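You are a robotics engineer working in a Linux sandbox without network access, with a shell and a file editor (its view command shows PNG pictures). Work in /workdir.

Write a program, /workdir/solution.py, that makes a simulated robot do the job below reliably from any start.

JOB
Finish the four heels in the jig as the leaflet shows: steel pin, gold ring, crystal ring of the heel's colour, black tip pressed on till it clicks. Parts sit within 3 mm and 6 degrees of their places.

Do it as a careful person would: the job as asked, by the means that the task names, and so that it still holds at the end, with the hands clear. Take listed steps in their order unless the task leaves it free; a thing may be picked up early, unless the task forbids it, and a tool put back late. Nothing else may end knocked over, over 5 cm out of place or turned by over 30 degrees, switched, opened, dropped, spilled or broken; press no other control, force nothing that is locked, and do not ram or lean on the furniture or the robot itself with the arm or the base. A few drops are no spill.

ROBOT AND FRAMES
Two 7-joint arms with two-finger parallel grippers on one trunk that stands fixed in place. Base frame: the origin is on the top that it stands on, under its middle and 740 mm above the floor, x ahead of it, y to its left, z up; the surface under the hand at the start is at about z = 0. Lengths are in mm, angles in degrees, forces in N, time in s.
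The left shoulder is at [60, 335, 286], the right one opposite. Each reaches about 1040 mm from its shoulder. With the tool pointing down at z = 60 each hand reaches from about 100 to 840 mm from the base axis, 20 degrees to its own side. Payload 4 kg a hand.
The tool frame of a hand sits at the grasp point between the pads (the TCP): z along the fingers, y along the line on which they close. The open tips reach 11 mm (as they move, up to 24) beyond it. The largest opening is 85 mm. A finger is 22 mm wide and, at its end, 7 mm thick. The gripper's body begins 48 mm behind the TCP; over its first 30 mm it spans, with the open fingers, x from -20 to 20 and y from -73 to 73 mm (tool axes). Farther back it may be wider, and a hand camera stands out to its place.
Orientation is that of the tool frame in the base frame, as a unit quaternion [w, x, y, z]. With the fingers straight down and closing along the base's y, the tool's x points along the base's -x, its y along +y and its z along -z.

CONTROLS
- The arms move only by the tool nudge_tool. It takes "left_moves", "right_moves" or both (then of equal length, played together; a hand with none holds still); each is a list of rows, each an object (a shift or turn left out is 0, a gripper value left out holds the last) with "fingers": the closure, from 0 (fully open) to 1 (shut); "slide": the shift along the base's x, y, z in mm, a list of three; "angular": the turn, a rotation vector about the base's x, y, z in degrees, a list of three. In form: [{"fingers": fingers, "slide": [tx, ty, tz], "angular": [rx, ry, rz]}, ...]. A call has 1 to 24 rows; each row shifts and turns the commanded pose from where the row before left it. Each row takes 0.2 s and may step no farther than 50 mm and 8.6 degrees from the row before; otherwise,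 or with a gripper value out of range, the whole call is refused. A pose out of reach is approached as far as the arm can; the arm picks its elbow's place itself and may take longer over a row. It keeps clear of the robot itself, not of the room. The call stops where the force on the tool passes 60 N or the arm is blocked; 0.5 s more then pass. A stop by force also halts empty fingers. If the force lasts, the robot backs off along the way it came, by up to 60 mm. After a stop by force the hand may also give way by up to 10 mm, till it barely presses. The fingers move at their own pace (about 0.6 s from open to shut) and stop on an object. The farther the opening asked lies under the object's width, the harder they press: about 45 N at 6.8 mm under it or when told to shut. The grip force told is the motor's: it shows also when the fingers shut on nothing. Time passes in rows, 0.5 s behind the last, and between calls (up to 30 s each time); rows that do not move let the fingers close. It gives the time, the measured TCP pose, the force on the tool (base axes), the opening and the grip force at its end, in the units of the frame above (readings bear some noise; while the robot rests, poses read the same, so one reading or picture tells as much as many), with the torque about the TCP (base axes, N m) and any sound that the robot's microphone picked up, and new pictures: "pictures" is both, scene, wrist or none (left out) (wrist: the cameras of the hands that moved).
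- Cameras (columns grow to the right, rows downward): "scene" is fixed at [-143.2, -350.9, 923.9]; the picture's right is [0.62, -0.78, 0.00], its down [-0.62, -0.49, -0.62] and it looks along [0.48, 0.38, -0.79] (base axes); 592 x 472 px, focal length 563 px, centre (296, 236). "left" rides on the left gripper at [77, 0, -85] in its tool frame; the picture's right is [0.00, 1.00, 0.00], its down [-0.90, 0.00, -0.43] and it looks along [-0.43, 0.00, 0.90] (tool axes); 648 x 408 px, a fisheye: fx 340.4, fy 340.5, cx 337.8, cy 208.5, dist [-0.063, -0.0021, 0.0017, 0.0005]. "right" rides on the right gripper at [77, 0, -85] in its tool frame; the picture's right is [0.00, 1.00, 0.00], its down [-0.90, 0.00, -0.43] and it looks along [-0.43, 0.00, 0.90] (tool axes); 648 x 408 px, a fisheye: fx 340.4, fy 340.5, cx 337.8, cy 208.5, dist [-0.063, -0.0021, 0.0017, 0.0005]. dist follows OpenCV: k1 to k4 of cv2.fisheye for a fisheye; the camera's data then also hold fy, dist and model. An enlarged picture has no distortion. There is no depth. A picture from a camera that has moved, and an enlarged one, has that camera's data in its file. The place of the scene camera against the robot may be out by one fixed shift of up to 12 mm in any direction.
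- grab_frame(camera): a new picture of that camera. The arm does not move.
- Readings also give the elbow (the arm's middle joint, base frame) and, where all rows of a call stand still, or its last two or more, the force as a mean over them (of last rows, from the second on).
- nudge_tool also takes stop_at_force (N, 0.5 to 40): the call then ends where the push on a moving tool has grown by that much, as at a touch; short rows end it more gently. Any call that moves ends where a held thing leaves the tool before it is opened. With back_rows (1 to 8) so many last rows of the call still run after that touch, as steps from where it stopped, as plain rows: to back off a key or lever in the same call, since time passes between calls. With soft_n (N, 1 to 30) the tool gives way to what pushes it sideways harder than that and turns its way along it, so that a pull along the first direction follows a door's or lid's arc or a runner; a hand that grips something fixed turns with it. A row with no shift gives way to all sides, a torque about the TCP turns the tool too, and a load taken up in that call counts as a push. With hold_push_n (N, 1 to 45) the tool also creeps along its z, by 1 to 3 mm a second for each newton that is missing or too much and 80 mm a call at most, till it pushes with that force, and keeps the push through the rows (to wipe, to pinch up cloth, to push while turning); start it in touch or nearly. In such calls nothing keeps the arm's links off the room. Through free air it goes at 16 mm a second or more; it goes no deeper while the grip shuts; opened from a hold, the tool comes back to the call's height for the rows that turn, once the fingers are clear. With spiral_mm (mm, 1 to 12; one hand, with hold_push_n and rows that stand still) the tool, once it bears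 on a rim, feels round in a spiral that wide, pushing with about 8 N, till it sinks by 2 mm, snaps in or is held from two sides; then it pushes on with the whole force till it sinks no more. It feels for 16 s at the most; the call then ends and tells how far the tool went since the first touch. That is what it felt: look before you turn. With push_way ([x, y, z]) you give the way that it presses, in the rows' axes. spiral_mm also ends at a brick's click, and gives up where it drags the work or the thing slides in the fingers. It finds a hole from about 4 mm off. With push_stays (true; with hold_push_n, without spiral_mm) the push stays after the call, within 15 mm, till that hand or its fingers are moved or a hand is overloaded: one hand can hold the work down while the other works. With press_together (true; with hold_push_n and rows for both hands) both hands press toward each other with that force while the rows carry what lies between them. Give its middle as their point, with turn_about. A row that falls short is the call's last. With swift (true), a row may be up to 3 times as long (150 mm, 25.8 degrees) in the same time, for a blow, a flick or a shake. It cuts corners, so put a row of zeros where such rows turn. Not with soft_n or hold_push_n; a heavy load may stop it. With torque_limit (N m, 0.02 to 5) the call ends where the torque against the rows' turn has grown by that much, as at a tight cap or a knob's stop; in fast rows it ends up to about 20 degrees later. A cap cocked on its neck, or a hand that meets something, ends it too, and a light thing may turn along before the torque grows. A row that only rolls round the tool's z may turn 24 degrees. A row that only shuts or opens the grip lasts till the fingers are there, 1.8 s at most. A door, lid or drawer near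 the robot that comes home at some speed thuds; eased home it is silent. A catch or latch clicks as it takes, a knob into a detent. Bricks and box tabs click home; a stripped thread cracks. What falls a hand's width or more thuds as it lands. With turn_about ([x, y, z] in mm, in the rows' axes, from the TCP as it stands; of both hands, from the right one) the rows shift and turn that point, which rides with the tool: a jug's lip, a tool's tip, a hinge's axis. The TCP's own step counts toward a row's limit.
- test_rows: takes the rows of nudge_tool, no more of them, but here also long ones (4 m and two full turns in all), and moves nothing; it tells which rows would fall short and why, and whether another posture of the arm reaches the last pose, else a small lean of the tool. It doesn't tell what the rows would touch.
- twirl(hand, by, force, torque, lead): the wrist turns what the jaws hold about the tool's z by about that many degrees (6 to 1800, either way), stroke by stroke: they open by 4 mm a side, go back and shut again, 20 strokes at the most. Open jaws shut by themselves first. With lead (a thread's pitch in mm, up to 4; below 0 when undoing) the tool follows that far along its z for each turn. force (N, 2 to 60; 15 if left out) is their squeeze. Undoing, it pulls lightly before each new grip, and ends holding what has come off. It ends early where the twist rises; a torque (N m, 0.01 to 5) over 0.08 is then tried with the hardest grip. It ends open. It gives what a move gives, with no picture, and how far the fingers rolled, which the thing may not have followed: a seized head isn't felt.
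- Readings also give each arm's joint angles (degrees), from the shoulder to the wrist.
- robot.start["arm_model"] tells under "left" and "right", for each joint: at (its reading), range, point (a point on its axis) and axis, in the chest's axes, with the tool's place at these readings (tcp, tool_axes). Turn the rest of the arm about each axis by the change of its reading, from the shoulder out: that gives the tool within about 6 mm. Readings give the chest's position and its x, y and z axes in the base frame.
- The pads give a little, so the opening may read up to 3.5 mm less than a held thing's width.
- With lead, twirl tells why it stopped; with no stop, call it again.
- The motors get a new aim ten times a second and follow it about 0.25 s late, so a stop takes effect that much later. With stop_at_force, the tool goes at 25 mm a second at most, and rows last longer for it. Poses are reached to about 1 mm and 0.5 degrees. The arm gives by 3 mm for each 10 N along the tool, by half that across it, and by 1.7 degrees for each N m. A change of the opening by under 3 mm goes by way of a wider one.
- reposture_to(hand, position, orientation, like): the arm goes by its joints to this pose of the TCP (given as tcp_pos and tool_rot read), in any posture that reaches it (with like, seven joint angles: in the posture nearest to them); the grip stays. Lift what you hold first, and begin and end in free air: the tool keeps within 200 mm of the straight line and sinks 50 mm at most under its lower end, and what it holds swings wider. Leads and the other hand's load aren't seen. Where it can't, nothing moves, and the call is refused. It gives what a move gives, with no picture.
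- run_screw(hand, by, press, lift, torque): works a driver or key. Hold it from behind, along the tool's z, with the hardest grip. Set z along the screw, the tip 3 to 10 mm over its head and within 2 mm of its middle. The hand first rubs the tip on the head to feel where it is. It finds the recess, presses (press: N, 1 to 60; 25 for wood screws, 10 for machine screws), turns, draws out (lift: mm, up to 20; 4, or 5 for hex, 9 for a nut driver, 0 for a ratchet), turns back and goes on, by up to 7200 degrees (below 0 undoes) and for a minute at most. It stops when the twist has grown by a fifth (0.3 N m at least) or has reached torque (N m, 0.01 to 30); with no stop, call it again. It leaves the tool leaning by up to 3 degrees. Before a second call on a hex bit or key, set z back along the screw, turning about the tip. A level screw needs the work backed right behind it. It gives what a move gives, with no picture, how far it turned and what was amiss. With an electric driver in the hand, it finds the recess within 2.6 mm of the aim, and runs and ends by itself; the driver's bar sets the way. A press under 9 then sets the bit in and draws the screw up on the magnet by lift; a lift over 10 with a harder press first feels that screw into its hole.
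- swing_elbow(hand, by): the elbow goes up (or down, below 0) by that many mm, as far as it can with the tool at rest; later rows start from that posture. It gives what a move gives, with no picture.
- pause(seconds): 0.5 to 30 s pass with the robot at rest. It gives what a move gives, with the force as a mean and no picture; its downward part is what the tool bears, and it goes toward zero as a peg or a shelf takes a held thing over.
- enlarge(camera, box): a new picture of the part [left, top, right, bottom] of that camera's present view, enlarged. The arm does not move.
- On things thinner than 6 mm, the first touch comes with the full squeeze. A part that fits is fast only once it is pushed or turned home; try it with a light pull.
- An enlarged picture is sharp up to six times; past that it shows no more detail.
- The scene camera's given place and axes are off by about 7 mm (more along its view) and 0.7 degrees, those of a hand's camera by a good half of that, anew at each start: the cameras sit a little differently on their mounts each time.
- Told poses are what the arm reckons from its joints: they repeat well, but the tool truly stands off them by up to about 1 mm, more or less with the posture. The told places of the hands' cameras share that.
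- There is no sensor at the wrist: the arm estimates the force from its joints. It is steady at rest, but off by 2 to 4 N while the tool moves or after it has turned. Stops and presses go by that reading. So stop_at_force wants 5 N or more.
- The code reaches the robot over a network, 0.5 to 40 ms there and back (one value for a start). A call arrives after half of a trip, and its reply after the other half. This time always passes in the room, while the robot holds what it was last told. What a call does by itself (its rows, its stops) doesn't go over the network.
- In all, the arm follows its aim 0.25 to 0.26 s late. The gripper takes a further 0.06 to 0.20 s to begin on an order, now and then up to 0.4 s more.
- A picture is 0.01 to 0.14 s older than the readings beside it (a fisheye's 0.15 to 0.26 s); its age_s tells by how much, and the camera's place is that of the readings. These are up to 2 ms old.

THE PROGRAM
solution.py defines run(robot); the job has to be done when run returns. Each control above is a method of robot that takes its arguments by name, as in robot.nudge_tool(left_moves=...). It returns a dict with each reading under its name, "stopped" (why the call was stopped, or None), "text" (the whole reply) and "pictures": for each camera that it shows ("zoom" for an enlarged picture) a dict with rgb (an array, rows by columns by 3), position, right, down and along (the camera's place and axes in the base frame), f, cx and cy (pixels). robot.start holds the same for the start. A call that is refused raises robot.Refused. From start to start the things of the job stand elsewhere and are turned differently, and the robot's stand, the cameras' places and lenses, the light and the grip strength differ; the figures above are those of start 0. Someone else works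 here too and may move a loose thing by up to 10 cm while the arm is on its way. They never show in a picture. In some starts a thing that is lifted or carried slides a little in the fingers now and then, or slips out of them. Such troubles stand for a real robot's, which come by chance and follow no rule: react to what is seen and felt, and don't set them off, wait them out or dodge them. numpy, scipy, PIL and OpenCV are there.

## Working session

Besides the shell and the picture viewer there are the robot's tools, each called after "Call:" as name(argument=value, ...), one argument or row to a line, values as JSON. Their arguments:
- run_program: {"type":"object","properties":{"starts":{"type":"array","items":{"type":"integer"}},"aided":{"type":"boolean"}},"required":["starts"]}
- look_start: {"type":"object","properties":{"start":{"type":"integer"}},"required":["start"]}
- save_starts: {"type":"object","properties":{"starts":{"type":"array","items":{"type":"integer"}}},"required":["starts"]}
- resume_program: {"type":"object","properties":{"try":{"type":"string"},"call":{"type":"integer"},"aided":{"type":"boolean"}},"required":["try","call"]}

Start 0 reads:
time: 0.0
left_tcp_pos: [425.8, 173.3, 344.4]
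left_tool_rot: [0.0, 0.0, 1.0, 0.0]
left_wrist_force: [0.0, 0.0, 0.0]
left_ft_torque: [0.0, 0.0, 0.0]
left_grip_width: 85.1
left_grasp_force: 0.0
left_joint angles: [3.8, 13.6, -25.0, 85.4, 5.7, 82.3, 151.1]
left_elbow: [156.0, 330.1, 695.0]
right_tcp_pos: [428.1, -167.8, 278.2]
right_tool_rot: [0.003, -0.002, 1.0, 0.0]
right_wrist_force: [0.0, 0.0, 0.0]
right_ft_torque: [0.0, 0.0, 0.0]
right_grip_width: 85.1
right_grasp_force: 0.1
right_joint angles: [-9.1, 19.9, -44.7, 94.1, 14.8, 71.9, 141.7]
right_elbow: [196.0, -358.9, 682.9]
chest position: [-0.0, -0.0, 285.8]
chest axes: [[1.0, 0.0004, 0.0], [-0.0004, 1.0, 0.0], [0.0, 0.0, 1.0]]
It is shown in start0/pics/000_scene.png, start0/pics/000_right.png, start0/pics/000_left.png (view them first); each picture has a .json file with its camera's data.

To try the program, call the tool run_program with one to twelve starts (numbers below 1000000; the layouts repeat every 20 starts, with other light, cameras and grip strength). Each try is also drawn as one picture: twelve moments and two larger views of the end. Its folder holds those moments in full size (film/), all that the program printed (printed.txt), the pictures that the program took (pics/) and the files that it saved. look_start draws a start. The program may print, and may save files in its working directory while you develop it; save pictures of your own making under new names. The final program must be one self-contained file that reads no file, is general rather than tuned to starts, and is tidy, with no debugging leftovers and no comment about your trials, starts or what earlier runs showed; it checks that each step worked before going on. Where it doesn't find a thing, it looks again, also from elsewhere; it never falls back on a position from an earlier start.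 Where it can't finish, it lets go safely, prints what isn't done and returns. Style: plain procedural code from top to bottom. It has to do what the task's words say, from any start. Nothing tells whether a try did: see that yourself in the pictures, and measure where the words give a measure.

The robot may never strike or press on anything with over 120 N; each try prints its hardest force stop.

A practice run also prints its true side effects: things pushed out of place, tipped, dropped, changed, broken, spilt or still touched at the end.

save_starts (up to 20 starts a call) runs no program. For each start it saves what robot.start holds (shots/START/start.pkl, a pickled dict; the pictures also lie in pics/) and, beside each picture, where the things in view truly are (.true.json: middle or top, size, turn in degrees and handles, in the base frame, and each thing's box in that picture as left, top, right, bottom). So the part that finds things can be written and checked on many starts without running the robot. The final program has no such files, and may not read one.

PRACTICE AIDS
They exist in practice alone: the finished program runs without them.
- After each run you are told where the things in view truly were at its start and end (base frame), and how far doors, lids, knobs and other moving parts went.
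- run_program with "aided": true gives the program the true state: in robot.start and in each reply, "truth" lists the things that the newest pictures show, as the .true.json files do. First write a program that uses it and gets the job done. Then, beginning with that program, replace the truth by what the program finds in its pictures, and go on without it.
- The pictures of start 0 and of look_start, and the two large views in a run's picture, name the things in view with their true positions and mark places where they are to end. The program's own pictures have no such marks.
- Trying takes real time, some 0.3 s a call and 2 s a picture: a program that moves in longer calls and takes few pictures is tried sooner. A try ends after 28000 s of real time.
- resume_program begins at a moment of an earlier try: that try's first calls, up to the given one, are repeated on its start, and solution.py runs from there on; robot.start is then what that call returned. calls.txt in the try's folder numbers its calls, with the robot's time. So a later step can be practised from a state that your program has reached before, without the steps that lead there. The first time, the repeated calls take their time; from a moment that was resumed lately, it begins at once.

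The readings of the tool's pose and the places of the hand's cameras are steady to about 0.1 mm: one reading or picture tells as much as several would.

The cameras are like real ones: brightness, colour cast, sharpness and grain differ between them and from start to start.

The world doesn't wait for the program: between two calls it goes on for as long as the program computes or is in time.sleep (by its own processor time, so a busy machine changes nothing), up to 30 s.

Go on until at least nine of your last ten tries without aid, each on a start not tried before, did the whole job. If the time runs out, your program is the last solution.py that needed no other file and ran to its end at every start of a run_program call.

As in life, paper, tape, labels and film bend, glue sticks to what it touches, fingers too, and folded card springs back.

```bash
cd /workdir; ls -laR . | head -50; cat start0/pics/*.json; nproc; free -g
```

```text
.:
total 16
drwxr-xr-x  4 agent agent 4096 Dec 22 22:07 .
drwxr-xr-x 22 root  root  4096 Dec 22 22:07 ..
drwxr-xr-x  2 agent agent 4096 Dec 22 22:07 pics
drwxr-xr-x  3 agent agent 4096 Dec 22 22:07 start0

./pics:
total 8
drwxr-xr-x 2 agent agent 4096 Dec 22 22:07 .
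drwxr-xr-x 4 agent agent 4096 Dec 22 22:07 ..

./start0:
total 12
drwxr-xr-x 3 agent agent 4096 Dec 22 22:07 .
drwxr-xr-x 4 agent agent 4096 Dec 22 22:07 ..
drwxr-xr-x 2 agent agent 4096 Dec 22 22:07 pics

./start0/pics:
total 1156
drwxr-xr-x 2 agent agent   4096 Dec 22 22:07 .
drwxr-xr-x 3 agent agent   4096 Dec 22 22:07 ..
-rw-r--r-- 1 agent agent    269 Jan  1  1970 000_left.json
-rw-r--r-- 1 agent agent 410288 Jan  1  1970 000_left.png
-rw-r--r-- 1 agent agent    268 Jan  1  1970 000_right.json
-rw-r--r-- 1 agent agent 317748 Jan  1  1970 000_right.png
-rw-r--r-- 1 agent agent    196 Jan  1  1970 000_scene.json
-rw-r--r-- 1 agent agent 428554 Jan  1  1970 000_scene.png
{"position": [349.5, 173.7, 429.5], "right": [-0.0019, 1.0, -0.0003], "down": [0.9032, 0.0019, 0.4291], "along": [0.4291, 0.0004, -0.9032], "f": 340.4, "cx": 337.8, "cy": 208.5, "fy": 340.5, "dist": [-0.063, -0.0021, 0.0017, 0.0005], "model": "fisheye", "age_s": 0.193}{"position": [350.7, -168.2, 362.3], "right": [-0.005, 1.0, -0.0007], "down": [0.9013, 0.0048, 0.4332], "along": [0.4332, 0.0015, -0.9013], "f": 340.4, "cx": 337.8, "cy": 208.5, "fy": 340.5, "dist": [-0.063, -0.0021, 0.0017, 0.0005], "model": "fisheye", "age_s": 0.25}{"position": [-143.2, -350.9, 923.9], "right": [0.6213, -0.7836, 0.0], "down": [-0.6159, -0.4883, -0.6182], "along": [0.4844, 0.3841, -0.786], "f": 563.0, "cx": 296.0, "cy": 236.0, "age_s": 0.046}2
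               total        used        free      shared  buff/cache   available
Mem:               3           0           3           0           0           3
Swap:              0           0           0
```

View /workdir/start0/pics/000_scene.png

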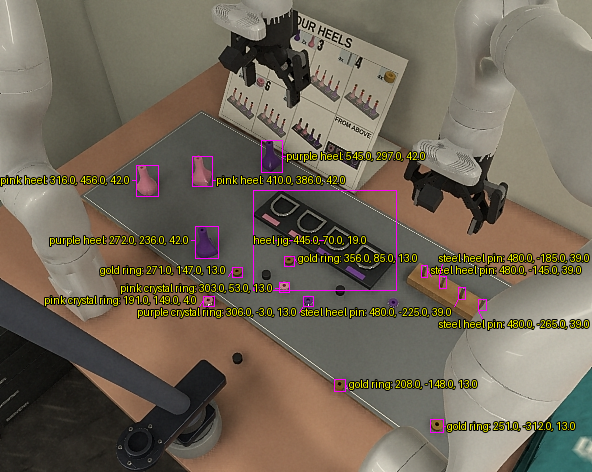

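View /workdir/start0/pics/000_right.png

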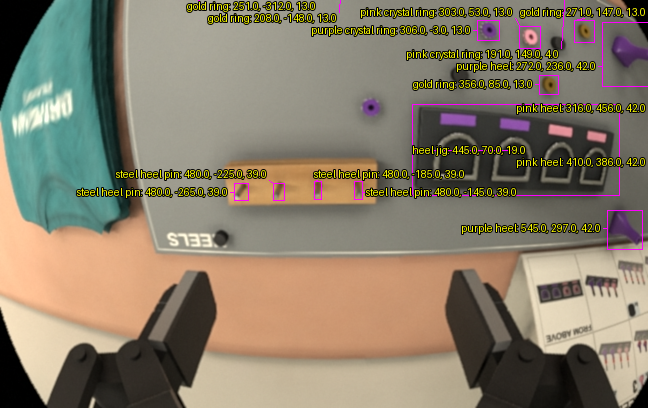

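View /workdir/start0/pics/000_left.png

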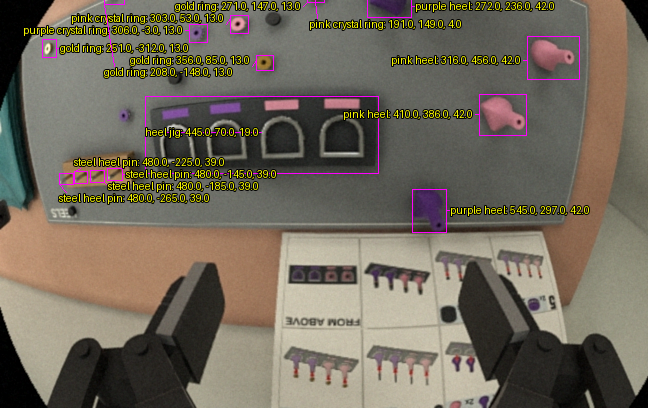

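Call:
save_starts(
  starts=[0,1,2,3,4,5,6,7,8,9,10,11],
)

```text
shots/0: start.pkl, pics/000_scene.true.json, pics/000_right.true.json, pics/000_left.true.json
shots/1: start.pkl, pics/000_scene.true.json, pics/000_right.true.json, pics/000_left.true.json
shots/2: start.pkl, pics/000_scene.true.json, pics/000_right.true.json, pics/000_left.true.json
shots/3: start.pkl, pics/000_scene.true.json, pics/000_right.true.json, pics/000_left.true.json
shots/4: start.pkl, pics/000_scene.true.json, pics/000_right.true.json, pics/000_left.true.json
shots/5: start.pkl, pics/000_scene.true.json, pics/000_right.true.json, pics/000_left.true.json
shots/6: start.pkl, pics/000_scene.true.json, pics/000_right.true.json, pics/000_left.true.json
shots/7: start.pkl, pics/000_scene.true.json, pics/000_right.true.json, pics/000_left.true.json
shots/8: start.pkl, pics/000_scene.true.json, pics/000_right.true.json, pics/000_left.true.json
shots/9: start.pkl, pics/000_scene.true.json, pics/000_right.true.json, pics/000_left.true.json
shots/10: start.pkl, pics/000_scene.true.json, pics/000_right.true.json, pics/000_left.true.json
shots/11: start.pkl, pics/000_scene.true.json, pics/000_right.true.json, pics/000_left.true.json
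```

```bash
cd /workdir; ls -R shots | head -30; cat shots/0/pics/*scene*.true.json; python3 -c "import cv2,scipy,numpy,sys;print(cv2.__version__,scipy.__version__,numpy.__version__,sys.version)"; pip list 2>/dev/null
```

```text
shots:
0
1
10
11
2
3
4
5
6
7
8
9

shots/0:
pics
start.pkl

shots/0/pics:
000_left.json
000_left.png
000_left.true.json
000_right.json
000_right.png
000_right.true.json
000_scene.json
000_scene.png
000_scene.true.json

shots/1:
{"time_s": 0.0, "things": [{"name": "heel jig", "centre": [445.0, 70.0, 19.0], "size": [300.0, 90.0, 20.0], "yaw": -90.0, "tilt": 0, "foot_top_z": [9.0, 29.0], "box": [253, 190, 396, 290]}, {"name": "pink heel", "centre": [410.0, 386.0, 42.0], "size": [40.0, 40.0, 65.0], "yaw": -148.0, "tilt": 0, "foot_top_z": [9.0, 74.0], "box": [192, 156, 212, 186]}, {"name": "steel heel pin", "centre": [480.0, -145.0, 39.0], "size": [6.0, 6.0, 47.0], "yaw": -90.0, "tilt": 0, "foot_top_z": [15.0, 62.0], "box": [421, 265, 427, 277]}, {"name": "gold ring", "centre": [271.0, 147.0, 13.0], "size": [18.0, 18.0, 8.0], "yaw": -165.0, "tilt": 0, "foot_top_z": [9.0, 17.0], "box": [232, 267, 242, 277]}, {"name": "pink crystal ring", "centre": [191.0, 149.0, 4.0], "size": [20.0, 20.0, 8.0], "yaw": -154.0, "tilt": 0, "foot_top_z": [0.0, 8.0], "box": [203, 296, 214, 306]}, {"name": "pink heel", "centre": [316.0, 456.0, 42.0], "size": [40.0, 40.0, 65.0], "yaw": -8.0, "tilt": 0, "foot_top_z": [9.0, 74.0], "box": [136, 165, 158, 196]}, {"name": "steel heel pin", "centre": [480.0, -185.0, 39.0], "size": [6.0, 6.0, 47.0], "yaw": -90.0, "tilt": 0, "foot_top_z": [15.0, 62.0], "box": [439, 276, 446, 288]}, {"name": "gold ring", "centre": [251.0, -312.0, 13.0], "size": [18.0, 18.0, 8.0], "yaw": 54.0, "tilt": 0, "foot_top_z": [9.0, 17.0], "box": [430, 419, 443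, 432]}, {"name": "pink crystal ring", "centre": [303.0, 53.0, 13.0], "size": [20.0, 20.0, 8.0], "yaw": 151.0, "tilt": 0, "foot_top_z": [9.0, 17.0], "box": [279, 282, 289, 292]}, {"name": "purple heel", "centre": [545.0, 297.0, 42.0], "size": [40.0, 40.0, 65.0], "yaw": 180.0, "tilt": 0, "foot_top_z": [9.0, 74.0], "box": [261, 140, 282, 172]}, {"name": "steel heel pin", "centre": [480.0, -225.0, 39.0], "size": [6.0, 6.0, 47.0], "yaw": -90.0, "tilt": 0, "foot_top_z": [15.0, 62.0], "box": [458, 287, 465, 299]}, {"name": "gold ring", "centre": [356.0, 85.0, 13.0], "size": [18.0, 18.0, 8.0], "yaw": -70.0, "tilt": 0, "foot_top_z": [9.0, 17.0], "box": [284, 256, 294, 266]}, {"name": "purple crystal ring", "centre": [306.0, -3.0, 13.0], "size": [20.0, 20.0, 8.0], "yaw": 75.0, "tilt": 0, "foot_top_z": [9.0, 17.0], "box": [303, 296, 313, 306]}, {"name": "purple heel", "centre": [272.0, 236.0, 42.0], "size": [40.0, 40.0, 65.0], "yaw": -114.0, "tilt": 0, "foot_top_z": [9.0, 74.0], "box": [195, 226, 218, 258]}, {"name": "steel heel pin", "centre": [480.0, -265.0, 39.0], "size": [6.0, 6.0, 47.0], "yaw": -90.0, "tilt": 0, "foot_top_z": [15.0, 62.0], "box": [478, 299, 486, 310]}, {"name": "gold ring", "centre": [208.0, -148.0, 13.0], "size": [18.0, 18.0, 8.0], "yaw": 89.0, "tilt": 0, "foot_top_z": [9.0, 17.0], "box": [334, 379, 345, 391]}]}4.12.0 1.16.1 2.3.5 3.13.15 (main, Aug  5 2026, 12:25:43) [GCC 15.3.0]
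```

Call:
save_starts(
  starts=[12,13,14,15,16,17,18,19],
)

```text
shots/12: start.pkl, pics/000_scene.true.json, pics/000_right.true.json, pics/000_left.true.json
shots/13: start.pkl, pics/000_scene.true.json, pics/000_right.true.json, pics/000_left.true.json
shots/14: start.pkl, pics/000_scene.true.json, pics/000_right.true.json, pics/000_left.true.json
shots/15: start.pkl, pics/000_scene.true.json, pics/000_right.true.json, pics/000_left.true.json
shots/16: start.pkl, pics/000_scene.true.json, pics/000_right.true.json, pics/000_left.true.json
shots/17: start.pkl, pics/000_scene.true.json, pics/000_right.true.json, pics/000_left.true.json
shots/18: start.pkl, pics/000_scene.true.json, pics/000_right.true.json, pics/000_left.true.json
shots/19: start.pkl, pics/000_scene.true.json, pics/000_right.true.json, pics/000_left.true.json
```

```bash
cd /workdir; python3 -c "
import pickle,json
s=pickle.load(open('shots/0/start.pkl','rb'))
for k,v in s.items():
    if k=='pictures':
        for c,p in v.items(): print(c,{a:(b if a!='rgb' else b.shape) for a,b in p.items()})
    else: print(k,v)
for i in range(12):
    T={}
    for c in ['scene','left','right']:
        for t in json.load(open(f'shots/{i}/pics/000_{c}.true.json'))['things']:
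            T[(t['name'],tuple(t['centre']))]=t
    print('---',i,len(T))
    for k in sorted(T): 
        t=T[k]
        if i<3: print(t['name'],t['centre'],t['size'],t['yaw'],t['tilt'],{a:b for a,b in t.items() if a not in('name','centre','size','yaw','tilt','box')})
"
python3 -c "
import cv2,numpy as np
ims=[cv2.imread(f'/workdir/shots/{i}/pics/000_scene.png') for i in range(12)]
cv2.imwrite('/workdir/pics/m1.png',np.vstack([np.hstack(ims[r*3:r*3+3]) for r in range(2)]))
cv2.imwrite('/workdir/pics/m2.png',np.vstack([np.hstack(ims[6+r*3:6+r*3+3]) for r in range(2)]))
"
```

```text
stopped None
text time: 0.0
left_tcp_pos: [425.8, 173.3, 344.4]
left_tool_rot: [0.0, 0.0, 1.0, 0.0]
left_wrist_force: [0.0, 0.0, 0.0]
left_ft_torque: [0.0, 0.0, 0.0]
left_grip_width: 85.1
left_grasp_force: 0.0
left_joint angles: [3.8, 13.6, -25.0, 85.4, 5.7, 82.3, 151.1]
left_elbow: [156.0, 330.1, 695.0]
right_tcp_pos: [428.1, -167.8, 278.2]
right_tool_rot: [0.003, -0.002, 1.0, 0.0]
right_wrist_force: [0.0, 0.0, 0.0]
right_ft_torque: [0.0, 0.0, 0.0]
right_grip_width: 85.1
right_grasp_force: 0.1
right_joint angles: [-9.1, 19.9, -44.7, 94.1, 14.8, 71.9, 141.7]
right_elbow: [196.0, -358.9, 682.9]
chest position: [-0.0, -0.0, 285.8]
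chest axes: [[1.0, 0.0004, 0.0], [-0.0004, 1.0, 0.0], [0.0, 0.0, 1.0]]
time 0.0
left_tcp_pos [425.8, 173.3, 344.4]
left_tool_rot [0.0, 0.0, 1.0, 0.0]
left_wrist_force [0.0, 0.0, 0.0]
left_ft_torque [0.0, 0.0, 0.0]
left_grip_width 85.1
left_grasp_force 0.0
left_joint angles [3.8, 13.6, -25.0, 85.4, 5.7, 82.3, 151.1]
left_elbow [156.0, 330.1, 695.0]
right_tcp_pos [428.1, -167.8, 278.2]
right_tool_rot [0.003, -0.002, 1.0, 0.0]
right_wrist_force [0.0, 0.0, 0.0]
right_ft_torque [0.0, 0.0, 0.0]
right_grip_width 85.1
right_grasp_force 0.1
right_joint angles [-9.1, 19.9, -44.7, 94.1, 14.8, 71.9, 141.7]
right_elbow [196.0, -358.9, 682.9]
chest position [-0.0, -0.0, 285.8]
chest axes [[1.0, 0.0004, 0.0], [-0.0004, 1.0, 0.0], [0.0, 0.0, 1.0]]
scene {'position': array([-143.2, -350.9,  923.9]), 'right': array([ 0.6213, -0.7836,  0.    ]), 'down': array([-0.6159, -0.4883, -0.6182]), 'along': array([ 0.4844,  0.3841, -0.786 ]), 'f': 563.0, 'cx': 296.0, 'cy': 236.0, 'age_s': 0.046, 'rgb': (472, 592, 3)}
right {'position': array([ 350.7, -168.2,  362.3]), 'right': array([-5.e-03,  1.e+00, -7.e-04]), 'down': array([0.9013, 0.0048, 0.4332]), 'along': array([ 0.4332,  0.0015, -0.9013]), 'f': 340.4, 'cx': 337.8, 'cy': 208.5, 'fy': 340.5, 'dist': array([-0.063 , -0.0021,  0.0017,  0.0005]), 'model': 'fisheye', 'age_s': 0.25, 'rgb': (408, 648, 3)}
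left {'position': array([349.5, 173.7, 429.5]), 'right': array([-1.9e-03,  1.0e+00, -3.0e-04]), 'down': array([0.9032, 0.0019, 0.4291]), 'along': array([ 4.291e-01,  4.000e-04, -9.032e-01]), 'f': 340.4, 'cx': 337.8, 'cy': 208.5, 'fy': 340.5, 'dist': array([-0.063 , -0.0021,  0.0017,  0.0005]), 'model': 'fisheye', 'age_s': 0.193, 'rgb': (408, 648, 3)}
arm_model {'left': {'at': [3.76, 13.58, -24.98, 85.4, 5.71, 82.29, 151.11], 'range': [[-175.0, 175.0], [-126.0, 126.0], [-175.0, 175.0], [2.0, 145.0], [-175.0, 175.0], [-117.0, 117.0], [-175.0, 175.0]], 'point': [[60.0, 330.0, -128.3], [60.4, 335.4, 0.0], [110.1, 338.5, 204.5], [156.3, 329.7, 409.7], [334.2, 224.3, 382.3], [426.0, 173.4, 368.1], [425.9, 173.2, 200.7]], 'axis': [[0.0, 0.0, -1.0], [0.0655, 0.9979, 0.0], [0.2342, -0.0154, 0.9721], [0.469, 0.8776, -0.0991], [0.8676, -0.4788, -0.1342], [0.4831, 0.8756, -0.0005], [-0.0003, -0.0004, -1.0]], 'slides': [False, False, False, False, False, False, False], 'tcp': [425.8, 173.1, 58.6], 'tool_axes': [[-1.0, -0.0001, 0.0003], [-0.0001, 1.0, -0.0004], [-0.0003, -0.0004, -1.0]]}, 'right': {'at': [-9.12, 19.92, -44.75, 94.05, 14.79, 71.9, 141.68], 'range': [[-175.0, 175.0], [-126.0, 126.0], [-175.0, 175.0], [2.0, 145.0], [-175.0, 175.0], [-117.0, 117.0], [-175.0, 175.0]], 'point': [[60.0, -330.0, -128.3], [59.1, -335.3, 0.0], [128.9, -353.0, 197.8], [196.2, -359.2, 397.2], [348.1, -230.7, 334.5], [426.9, -167.9, 301.9], [427.5, -167.9, 134.5]], 'axis': [[0.0, 0.0, 1.0], [0.1584, 0.9874, 0.0], [-0.3363, 0.054, -0.9402], [-0.541, 0.8061, 0.2398], [-0.7452, -0.5916, 0.3077], [-0.6226, 0.7825, -0.0032], [-0.0045, 0.0006, 1.0]], 'slides': [False, False, False, False, False, False, False], 'tcp': [428.2, -168.0, -7.5], 'tool_axes': [[-1.0, -0.0032, -0.0045], [-0.0032, 1.0, -0.0006],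 [0.0045, -0.0006, -1.0]]}}
--- 0 16
gold ring [208.0, -148.0, 13.0] [18.0, 18.0, 8.0] 89.0 0 {'foot_top_z': [9.0, 17.0]}
gold ring [251.0, -312.0, 13.0] [18.0, 18.0, 8.0] 54.0 0 {'foot_top_z': [9.0, 17.0]}
gold ring [271.0, 147.0, 13.0] [18.0, 18.0, 8.0] -165.0 0 {'foot_top_z': [9.0, 17.0]}
gold ring [356.0, 85.0, 13.0] [18.0, 18.0, 8.0] -70.0 0 {'foot_top_z': [9.0, 17.0]}
heel jig [445.0, 70.0, 19.0] [300.0, 90.0, 20.0] -90.0 0 {'foot_top_z': [9.0, 29.0]}
pink crystal ring [191.0, 149.0, 4.0] [20.0, 20.0, 8.0] -154.0 0 {'foot_top_z': [0.0, 8.0]}
pink crystal ring [303.0, 53.0, 13.0] [20.0, 20.0, 8.0] 151.0 0 {'foot_top_z': [9.0, 17.0]}
pink heel [316.0, 456.0, 42.0] [40.0, 40.0, 65.0] -8.0 0 {'foot_top_z': [9.0, 74.0]}
pink heel [410.0, 386.0, 42.0] [40.0, 40.0, 65.0] -148.0 0 {'foot_top_z': [9.0, 74.0]}
purple crystal ring [306.0, -3.0, 13.0] [20.0, 20.0, 8.0] 75.0 0 {'foot_top_z': [9.0, 17.0]}
purple heel [272.0, 236.0, 42.0] [40.0, 40.0, 65.0] -114.0 0 {'foot_top_z': [9.0, 74.0]}
purple heel [545.0, 297.0, 42.0] [40.0, 40.0, 65.0] 180.0 0 {'foot_top_z': [9.0, 74.0]}
steel heel pin [480.0, -265.0, 39.0] [6.0, 6.0, 47.0] -90.0 0 {'foot_top_z': [15.0, 62.0]}
steel heel pin [480.0, -225.0, 39.0] [6.0, 6.0, 47.0] -90.0 0 {'foot_top_z': [15.0, 62.0]}
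steel heel pin [480.0, -185.0, 39.0] [6.0, 6.0, 47.0] -90.0 0 {'foot_top_z': [15.0, 62.0]}
steel heel pin [480.0, -145.0, 39.0] [6.0, 6.0, 47.0] -90.0 0 {'foot_top_z': [15.0, 62.0]}
--- 1 16
gold ring [196.0, 347.0, 9.0] [18.0, 18.0, 8.0] 88.0 90 {'foot_top_z': [-3.0, 21.0]}
gold ring [320.0, 60.0, 13.0] [18.0, 18.0, 8.0] 144.0 0 {'foot_top_z': [9.0, 17.0]}
gold ring [328.0, 536.0, 13.0] [18.0, 18.0, 8.0] -22.0 0 {'foot_top_z': [9.0, 17.0]}
gold ring [422.0, 220.0, 13.0] [18.0, 18.0, 8.0] -127.0 0 {'foot_top_z': [9.0, 17.0]}
heel jig [545.0, 386.0, 19.0] [300.0, 90.0, 20.0] -166.0 0 {'foot_top_z': [9.0, 29.0]}
pink crystal ring [291.0, 345.0, 13.0] [20.0, 20.0, 8.0] 138.0 0 {'foot_top_z': [9.0, 17.0]}
pink crystal ring [483.0, 52.0, 13.0] [20.0, 20.0, 8.0] -113.0 0 {'foot_top_z': [9.0, 17.0]}
pink heel [184.0, 424.0, 33.0] [40.0, 40.0, 65.0] 6.0 0 {'foot_top_z': [0.0, 65.0]}
pink heel [342.0, 627.0, 42.0] [40.0, 40.0, 65.0] -157.0 0 {'foot_top_z': [9.0, 74.0]}
purple crystal ring [225.0, 291.0, 13.0] [20.0, 20.0, 8.0] -173.0 0 {'foot_top_z': [9.0, 17.0]}
purple heel [268.0, 525.0, 42.0] [40.0, 40.0, 65.0] -70.0 0 {'foot_top_z': [9.0, 74.0]}
purple heel [533.0, 743.0, 42.0] [40.0, 40.0, 65.0] 90.0 0 {'foot_top_z': [9.0, 74.0]}
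steel heel pin [480.0, 135.0, 39.0] [6.0, 6.0, 47.0] -90.0 0 {'foot_top_z': [15.0, 62.0]}
steel heel pin [480.0, 175.0, 39.0] [6.0, 6.0, 47.0] -90.0 0 {'foot_top_z': [15.0, 62.0]}
steel heel pin [480.0, 215.0, 39.0] [6.0, 6.0, 47.0] -90.0 0 {'foot_top_z': [15.0, 62.0]}
steel heel pin [480.0, 255.0, 39.0] [6.0, 6.0, 47.0] -90.0 0 {'foot_top_z': [15.0, 62.0]}
--- 2 16
gold ring [291.0, 229.0, 13.0] [18.0, 18.0, 8.0] 129.0 0 {'foot_top_z': [9.0, 17.0]}
gold ring [423.0, -127.0, 13.0] [18.0, 18.0, 8.0] 125.0 0 {'foot_top_z': [9.0, 17.0]}
gold ring [536.0, -4.0, 13.0] [18.0, 18.0, 8.0] -56.0 0 {'foot_top_z': [9.0, 17.0]}
gold ring [549.0, -92.0, 13.0] [18.0, 18.0, 8.0] -37.0 0 {'foot_top_z': [9.0, 17.0]}
heel jig [445.0, 270.0, 19.0] [300.0, 90.0, 20.0] -90.0 0 {'foot_top_z': [9.0, 29.0]}
pink crystal ring [71.0, 90.0, 4.0] [20.0, 20.0, 8.0] 24.0 0 {'foot_top_z': [0.0, 8.0]}
pink crystal ring [115.0, -16.0, 4.0] [20.0, 20.0, 8.0] 7.0 0 {'foot_top_z': [0.0, 8.0]}
pink heel [237.0, 520.0, 42.0] [40.0, 40.0, 65.0] 141.0 0 {'foot_top_z': [9.0, 74.0]}
pink heel [268.0, 384.0, 42.0] [40.0, 40.0, 65.0] -151.0 0 {'foot_top_z': [9.0, 74.0]}
purple crystal ring [341.0, 203.0, 13.0] [20.0, 20.0, 8.0] 89.0 0 {'foot_top_z': [9.0, 17.0]}
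purple heel [312.0, 555.0, 42.0] [40.0, 40.0, 65.0] 69.0 0 {'foot_top_z': [9.0, 74.0]}
purple heel [551.0, 334.0, 42.0] [40.0, 40.0, 65.0] -1.0 0 {'foot_top_z': [9.0, 74.0]}
steel heel pin [480.0, -65.0, 39.0] [6.0, 6.0, 47.0] -90.0 0 {'foot_top_z': [15.0, 62.0]}
steel heel pin [480.0, -25.0, 39.0] [6.0, 6.0, 47.0] -90.0 0 {'foot_top_z': [15.0, 62.0]}
steel heel pin [480.0, 15.0, 39.0] [6.0, 6.0, 47.0] -90.0 0 {'foot_top_z': [15.0, 62.0]}
steel heel pin [480.0, 55.0, 39.0] [6.0, 6.0, 47.0] -90.0 0 {'foot_top_z': [15.0, 62.0]}
--- 3 16
--- 4 16
--- 5 16
--- 6 16
--- 7 16
--- 8 16
--- 9 16
--- 10 16
--- 11 16
```

View /workdir/pics/m1.png

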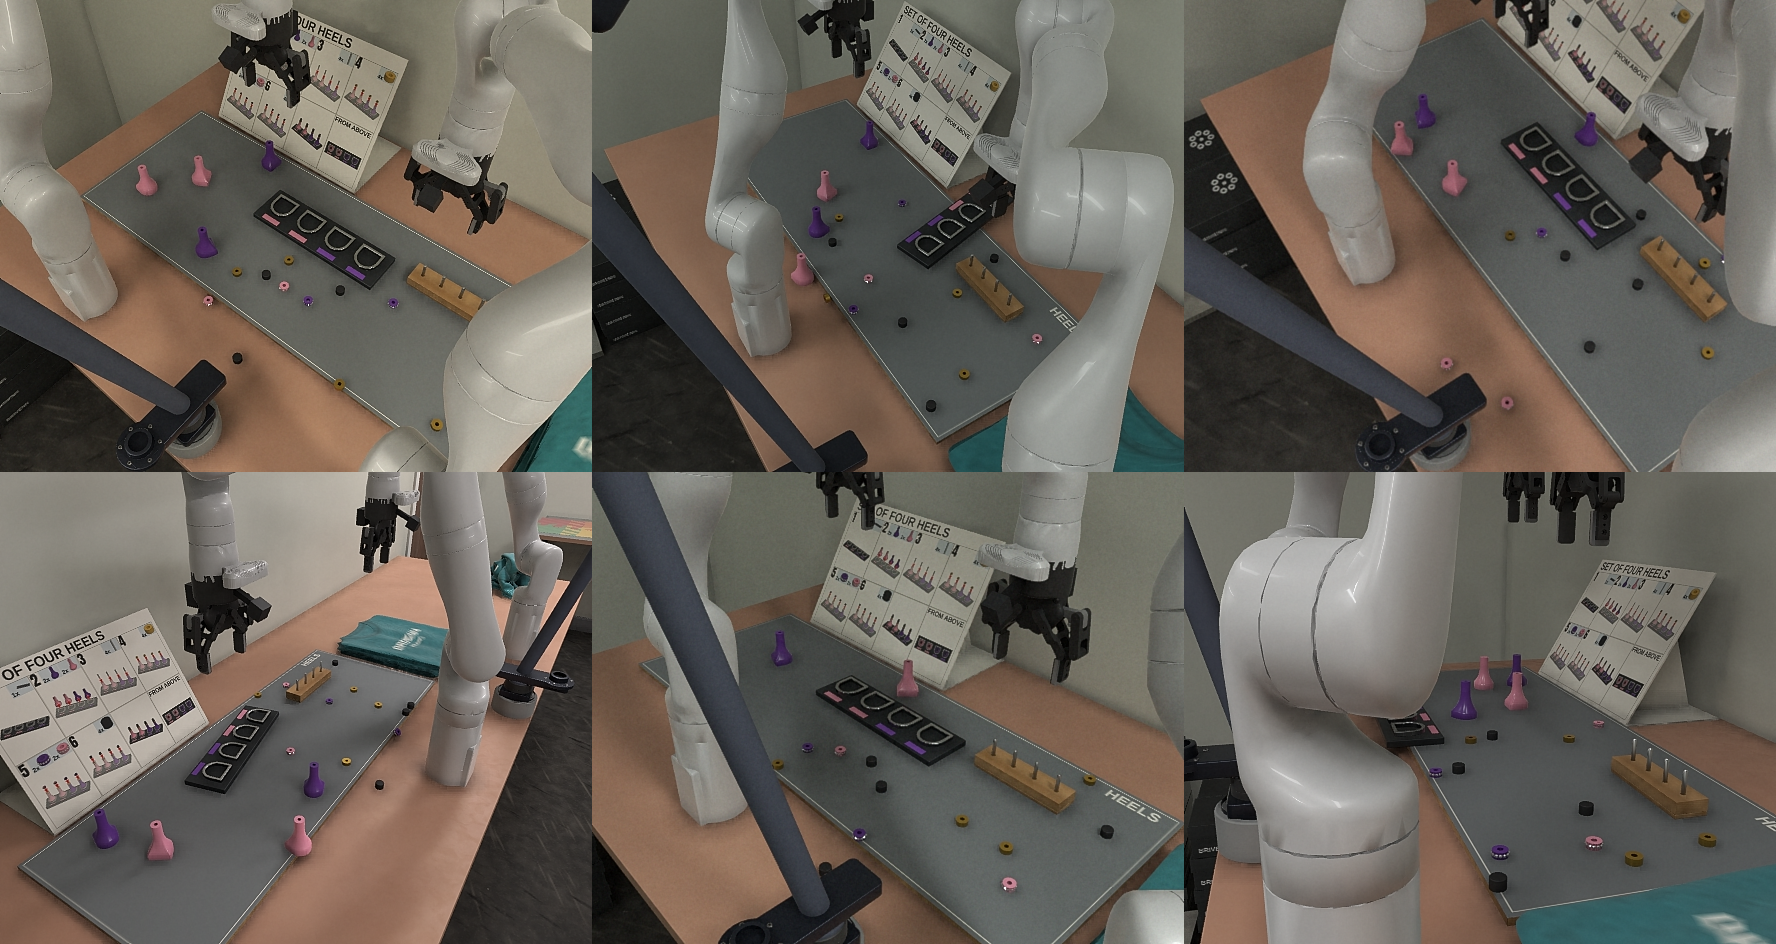

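View /workdir/pics/m2.png

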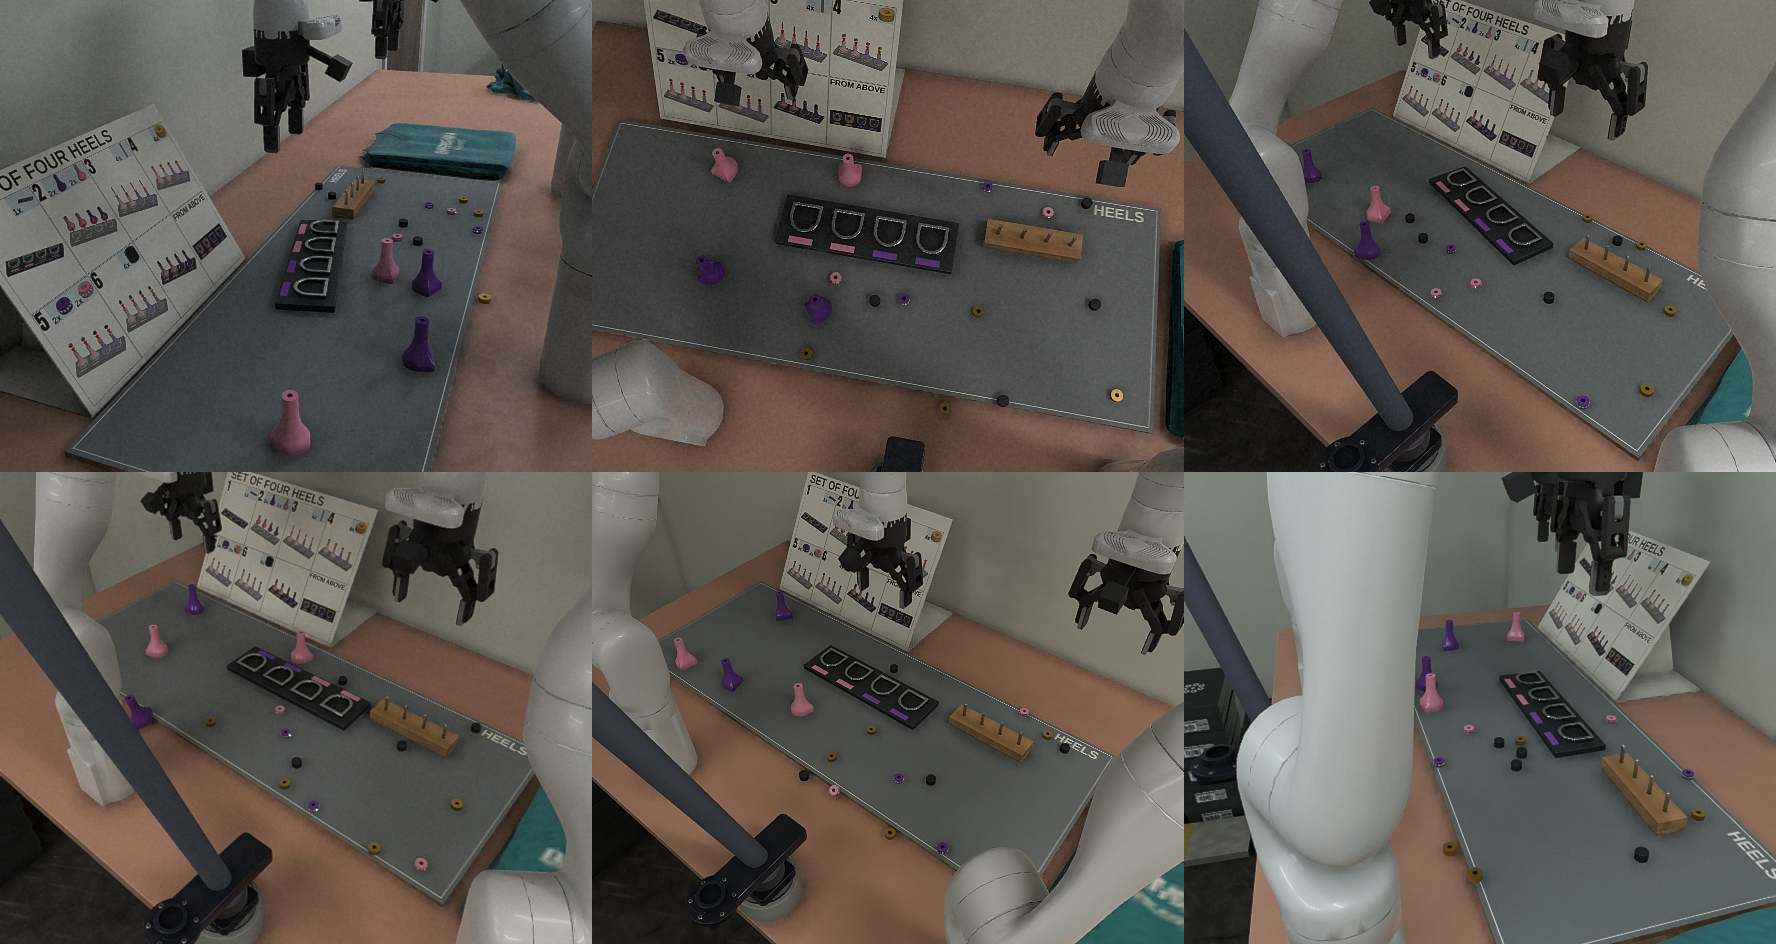

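```bash
cd /workdir; python3 -c "
import pickle,json
for i in range(20):
    T={}
    s=pickle.load(open(f'shots/{i}/start.pkl','rb'))
    for c in ['scene','left','right']:
        for t in json.load(open(f'shots/{i}/pics/000_{c}.true.json'))['things']:
            T[(t['name'],tuple(t['centre']))]=t
    print('---',i,len(T),s['left_tcp_pos'],s['right_tcp_pos'],s['chest position'],s['chest axes'][0], s['pictures']['scene']['position'],s['pictures']['left']['f'],s['pictures']['left']['rgb'].shape,s['pictures']['left'].get('dist'))
    names={}
    for k in sorted(T): 
        t=T[k]
        names.setdefault(t['name'],[]).append('(%d,%d,%d%s%s)'%(*t['centre'],(' y%d'%t['yaw']) if ('heel' in t['name']) else '',(' TILT%d'%t['tilt']) if t['tilt'] else ''))
    print(' | '.join(n.replace('crystal ring','cr').replace('steel heel ','')+' '+' '.join(v if 'pin' not in n else [v[0],v[-1]]) for n,v in names.items()))
"
python3 -c "
import cv2,numpy as np
ims=[cv2.imread(f'/workdir/shots/{i}/pics/000_scene.png') for i in range(12,20)]
ims.append(ims[0]*0)
cv2.imwrite('/workdir/pics/m1.png',np.vstack([np.hstack(ims[r*3:r*3+3]) for r in range(3)]))
"
```

```text
--- 0 16 [425.8, 173.3, 344.4] [428.1, -167.8, 278.2] [-0.0, -0.0, 285.8] [1.0, 0.0004, 0.0] [-143.2 -350.9  923.9] 340.4 (408, 648, 3) [-0.063  -0.0021  0.0017  0.0005]
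gold ring (208,-148,13) (251,-312,13) (271,147,13) (356,85,13) | heel jig (445,70,19 y-90) | pink cr (191,149,4) (303,53,13) | pink heel (316,456,42 y-8) (410,386,42 y-148) | purple cr (306,-3,13) | purple heel (272,236,42 y-114) (545,297,42 y180) | pin (480,-265,39 y-90) (480,-145,39 y-90)
--- 1 16 [408.6, 621.6, 334.5] [373.0, 51.6, 353.8] [-0.0, 0.1, 286.0] [1.0, 0.0004, 0.0] [-158.1 -422.7 1005.9] 340.4 (408, 648, 3) [-0.063  -0.0021  0.0017  0.0005]
gold ring (196,347,9 TILT90) (320,60,13) (328,536,13) (422,220,13) | heel jig (545,386,19 y-166) | pink cr (291,345,13) (483,52,13) | pink heel (184,424,33 y6) (342,627,42 y-157) | purple cr (225,291,13) | purple heel (268,525,42 y-70) (533,743,42 y90) | pin (480,135,39 y-90) (480,255,39 y-90)
--- 2 16 [443.5, 445.8, 256.5] [376.1, 3.2, 332.1] [0.2, -0.1, 285.6] [1.0, 0.0, 0.0] [ -93.8 -270.6  984.2] 340.4 (408, 648, 3) [-0.063  -0.0021  0.0017  0.0005]
gold ring (291,229,13) (423,-127,13) (536,-4,13) (549,-92,13) | heel jig (445,270,19 y-90) | pink cr (71,90,4) (115,-16,4) | pink heel (237,520,42 y141) (268,384,42 y-151) | purple cr (341,203,13) | purple heel (312,555,42 y69) (551,334,42 y-1) | pin (480,-65,39 y-90) (480,55,39 y-90)
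--- 3 16 [405.7, 607.3, 294.7] [368.6, 73.7, 329.9] [-0.2, -0.0, 285.7] [1.0, 0.0004, 0.0] [-102.  1169.2  663.2] 340.4 (408, 648, 3) [-0.063  -0.0021  0.0017  0.0005]
gold ring (247,429,13) (284,185,13) (371,148,13) (569,306,13) | heel jig (481,506,19 y103) | pink cr (367,461,13) (535,224,13) | pink heel (209,675,42 y-105) (405,808,42 y35) | purple cr (397,234,13) | purple heel (262,540,42 y-156) (503,842,42 y-114) | pin (480,135,39 y-90) (480,255,39 y-90)
--- 4 16 [428.4, 453.7, 335.6] [374.8, 29.3, 248.9] [0.0, 0.1, 286.0] [1.0, 0.0004, 0.0] [-267.3 -390.8  655.5] 340.4 (408, 648, 3) [-0.063  -0.0021  0.0017  0.0005]
gold ring (171,333,13) (292,47,13) (296,-30,13) (511,-24,13) | heel jig (395,320,19 y-90) | pink cr (247,-74,13) (269,295,13) | pink heel (136,409,38 y56 TILT13) (491,366,42 y138) | purple cr (164,124,13) | purple heel (233,646,42 y-122) (384,625,42 y72) | pin (430,-15,39 y-90) (430,105,39 y-90)
--- 5 16 [447.1, 439.0, 354.1] [374.7, 33.0, 328.9] [0.0, 0.2, 285.8] [1.0, 0.0, 0.0] [  38.2 -696.1  346.5] 340.4 (408, 648, 3) [-0.063  -0.0021  0.0017  0.0005]
gold ring (302,244,13) (361,-162,13) (455,211,13) (459,-146,13) | heel jig (218,395,19 y89) | pink cr (336,-121,13) (536,270,13) | pink heel (425,579,42 y-14) (443,421,42 y88) | purple cr (218,121,13) | purple heel (332,381,42 y29) (499,587,42 y-41) | pin (480,-65,39 y-90) (480,55,39 y-90)
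--- 6 16 [489.2, 236.3, 252.1] [435.4, -147.4, 314.0] [-0.1, 0.1, 285.8] [1.0, 0.0004, 0.0] [ 159.8 1033.6  508.6] 340.4 (408, 648, 3) [-0.063  -0.0021  0.0017  0.0005]
gold ring (189,177,4) (234,-124,13) (271,-183,13) (458,-240,13) | heel jig (469,165,19 y104) | pink cr (285,-117,13) (359,32,13) | pink heel (349,169,42 y88) (354,562,42 y-117) | purple cr (227,-48,13) | purple heel (254,374,42 y106) (281,185,42 y67) | pin (480,-165,39 y-90) (480,-45,39 y-90)
--- 7 16 [500.6, 291.6, 252.8] [431.9, -158.5, 334.3] [-0.2, -0.1, 285.9] [1.0, 0.0004, 0.0] [  -1.7   14.9 1056.8] 340.4 (408, 648, 3) [-0.063  -0.0021  0.0017  0.0005]
gold ring (135,-52,4 TILT180) (178,177,13) (201,-310,13) (295,-82,13) | heel jig (395,120,19 y-90) | pink cr (309,157,13) (489,-177,13) | pink heel (472,388,42 y70) (497,172,42 y-82) | purple cr (519,-69,13) | purple heel (253,172,42 y40) (282,360,42 y0) | pin (430,-215,39 y-90) (430,-95,39 y-90)
--- 8 16 [521.7, 510.7, 258.3] [375.2, 28.9, 342.6] [0.1, -0.1, 285.8] [1.0, 0.0, 0.0] [-252.4 -344.9  743.2] 340.4 (408, 648, 3) [-0.063  -0.0021  0.0017  0.0005]
gold ring (302,-174,13) (463,-123,13) (573,-5,13) (573,113,13) | heel jig (458,268,19 y-105) | pink cr (235,184,13) (297,151,13) | pink heel (235,604,42 y13) (309,420,42 y-158) | purple cr (224,-118,13) | purple heel (229,348,42 y11) (302,617,42 y33) | pin (480,-65,39 y-90) (480,55,39 y-90)
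--- 9 16 [441.3, 499.2, 249.8] [372.9, -49.6, 348.1] [-0.0, 0.1, 285.8] [1.0, 0.0, 0.0] [-251.2 -337.2  752.4] 340.4 (408, 648, 3) [-0.063  -0.0021  0.0017  0.0005]
gold ring (219,-95,13) (232,93,13) (261,299,13) (373,-151,13) | heel jig (444,243,19 y91) | pink cr (239,-164,13) (368,220,13) | pink heel (349,550,42 y11) (526,298,42 y-101) | purple cr (326,170,13) | purple heel (181,411,36 y-47 TILT14) (518,613,42 y6) | pin (480,-65,39 y-90) (480,55,39 y-90)
--- 10 16 [442.9, 124.2, 263.9] [477.7, -259.2, 334.7] [-0.1, 0.0, 285.7] [1.0, 0.0004, 0.0] [-188.2 -386.3  804.2] 340.4 (408, 648, 3) [-0.063  -0.0021  0.0017  0.0005]
gold ring (193,-85,4) (250,98,13) (348,83,13) (549,-193,13) | heel jig (445,170,19 y-90) | pink cr (199,45,9 TILT40) (576,-128,13) | pink heel (252,542,42 y172) (306,235,42 y-104) | purple cr (288,-31,13) | purple heel (269,408,42 y-164) (513,501,42 y145) | pin (480,-165,39 y-90) (480,-45,39 y-90)
--- 11 16 [505.7, 339.4, 281.7] [367.6, -79.7, 338.1] [0.0, -0.1, 285.9] [1.0, 0.0, 0.0] [  85.7 -667.4  512.9] 340.4 (408, 648, 3) [-0.063  -0.0021  0.0017  0.0005]
gold ring (191,-130,4) (208,-191,13) (362,81,13) (535,-166,13) | heel jig (445,170,19 y-90) | pink cr (288,139,13) (543,104,13) | pink heel (246,246,42 y96) (511,534,42 y156) | purple cr (217,55,13) | purple heel (253,328,42 y23) (345,521,42 y86) | pin (480,-165,39 y-90) (480,-45,39 y-90)
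--- 12 16 [457.6, 293.1, 336.0] [442.8, -123.6, 315.1] [-0.0, -0.1, 285.8] [1.0, 0.0004, 0.0] [ -52.2  197.3 1076. ] 340.4 (408, 648, 3) [-0.063  -0.0021  0.0017  0.0005]
gold ring (161,18,13) (274,-130,13) (321,-208,13) (367,-176,13) | heel jig (395,220,19 y-90) | pink cr (222,182,13) (410,-199,13) | pink heel (176,289,42 y-157) (335,472,42 y-61) | purple cr (345,-140,13) | purple heel (232,368,42 y-116) (307,267,42 y26) | pin (430,-115,39 y-90) (430,5,39 y-90)
--- 13 16 [416.6, 194.9, 269.3] [428.9, -167.6, 316.5] [0.1, 0.0, 285.7] [1.0, 0.0, 0.0] [  66.2 1115.5  504.5] 340.4 (408, 648, 3) [-0.063  -0.0021  0.0017  0.0005]
gold ring (224,60,13) (283,203,13) (311,133,13) (555,-48,13) | heel jig (383,284,19 y3) | pink cr (359,169,13) (403,-60,13) | pink heel (321,522,42 y-16) (531,564,42 y-125) | purple cr (287,-174,13) | purple heel (411,509,42 y-105) (480,494,42 y-6) | pin (480,-65,39 y-90) (480,55,39 y-90)
--- 14 16 [418.8, 189.1, 274.7] [430.0, -163.3, 253.8] [-0.1, -0.0, 285.7] [1.0, 0.0004, 0.0] [  33.1 -776.8  361.4] 340.4 (408, 648, 3) [-0.063  -0.0021  0.0017  0.0005]
gold ring (230,18,13) (232,87,13) (410,-247,13) (446,-225,13) | heel jig (335,237,19 y6) | pink cr (456,36,13) (556,-48,13) | pink heel (314,473,42 y-34) (430,346,42 y171) | purple cr (511,56,13) | purple heel (182,369,37 y-84 TILT15) (442,127,42 y156) | pin (480,-165,39 y-90) (480,-45,39 y-90)
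--- 15 16 [441.5, 129.2, 317.3] [486.7, -241.3, 249.2] [0.2, -0.0, 285.9] [1.0, 0.0, 0.0] [ 65.9 908.4 433.1] 340.4 (408, 648, 3) [-0.063  -0.0021  0.0017  0.0005]
gold ring (335,-67,13) (417,-338,13) (469,-45,13) (477,-354,13) | heel jig (301,116,19 y-172) | pink cr (337,-13,13) (578,-282,13) | pink heel (278,459,42 y-40) (517,162,42 y35) | purple cr (355,-163,13) | purple heel (228,392,42 y64) (499,231,42 y-30) | pin (480,-265,39 y-90) (480,-145,39 y-90)
--- 16 16 [439.2, 609.8, 254.9] [372.3, 56.9, 347.3] [0.2, 0.1, 285.7] [1.0, 0.0004, 0.0] [-201.7 -335.   334.6] 340.4 (408, 648, 3) [-0.063  -0.0021  0.0017  0.0005]
gold ring (171,267,4) (245,-9,13) (360,3,13) (567,52,13) | heel jig (445,420,19 y-90) | pink cr (275,450,13) (525,129,13) | pink heel (181,515,36 y-62 TILT15) (291,592,42 y-62) | purple cr (452,12,13) | purple heel (455,626,42 y-164) (466,812,42 y-14) | pin (480,85,39 y-90) (480,205,39 y-90)
--- 17 16 [403.5, 221.3, 352.4] [437.0, -142.9, 329.5] [0.0, -0.1, 285.7] [1.0, 0.0004, 0.0] [-211.2 -335.9  851.9] 340.4 (408, 648, 3) [-0.063  -0.0021  0.0017  0.0005]
gold ring (183,193,4 TILT180) (303,-266,13) (310,-163,13) (357,66,13) | heel jig (399,263,19 y174) | pink cr (191,-110,4) (276,98,13) | pink heel (233,520,42 y23) (410,532,42 y20) | purple cr (244,-159,13) | purple heel (303,531,42 y5) (491,558,42 y168) | pin (480,-165,39 y-90) (480,-45,39 y-90)
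--- 18 16 [417.2, 193.2, 273.1] [448.5, -100.5, 266.6] [0.0, -0.0, 285.8] [1.0, 0.0004, 0.0] [-126.7 -189.9 1425.4] 340.4 (408, 648, 3) [-0.063  -0.0021  0.0017  0.0005]
gold ring (352,-267,13) (431,-176,13) (550,58,13) (556,228,13) | heel jig (187,207,18 y-174 TILT3) | pink cr (295,5,13) (402,161,13) | pink heel (393,471,42 y129) (469,549,42 y-105) | purple cr (123,-93,4) | purple heel (188,337,37 y-101 TILT20) (518,483,42 y-39) | pin (480,-165,39 y-90) (480,-45,39 y-90)
--- 19 16 [397.3, 426.5, 309.6] [371.7, 58.8, 291.7] [0.0, 0.2, 285.7] [1.0, 0.0, 0.0] [-154.4 -216.6  687.4] 340.4 (408, 648, 3) [-0.063  -0.0021  0.0017  0.0005]
gold ring (229,214,13) (372,373,13) (405,163,13) (537,282,13) | heel jig (445,370,19 y-90) | pink cr (312,343,13) (366,455,13) | pink heel (244,518,42 y169) (380,606,42 y70) | purple cr (424,85,13) | purple heel (190,439,39 y25 TILT16) (506,706,42 y-55) | pin (480,35,39 y-90) (480,155,39 y-90)
```

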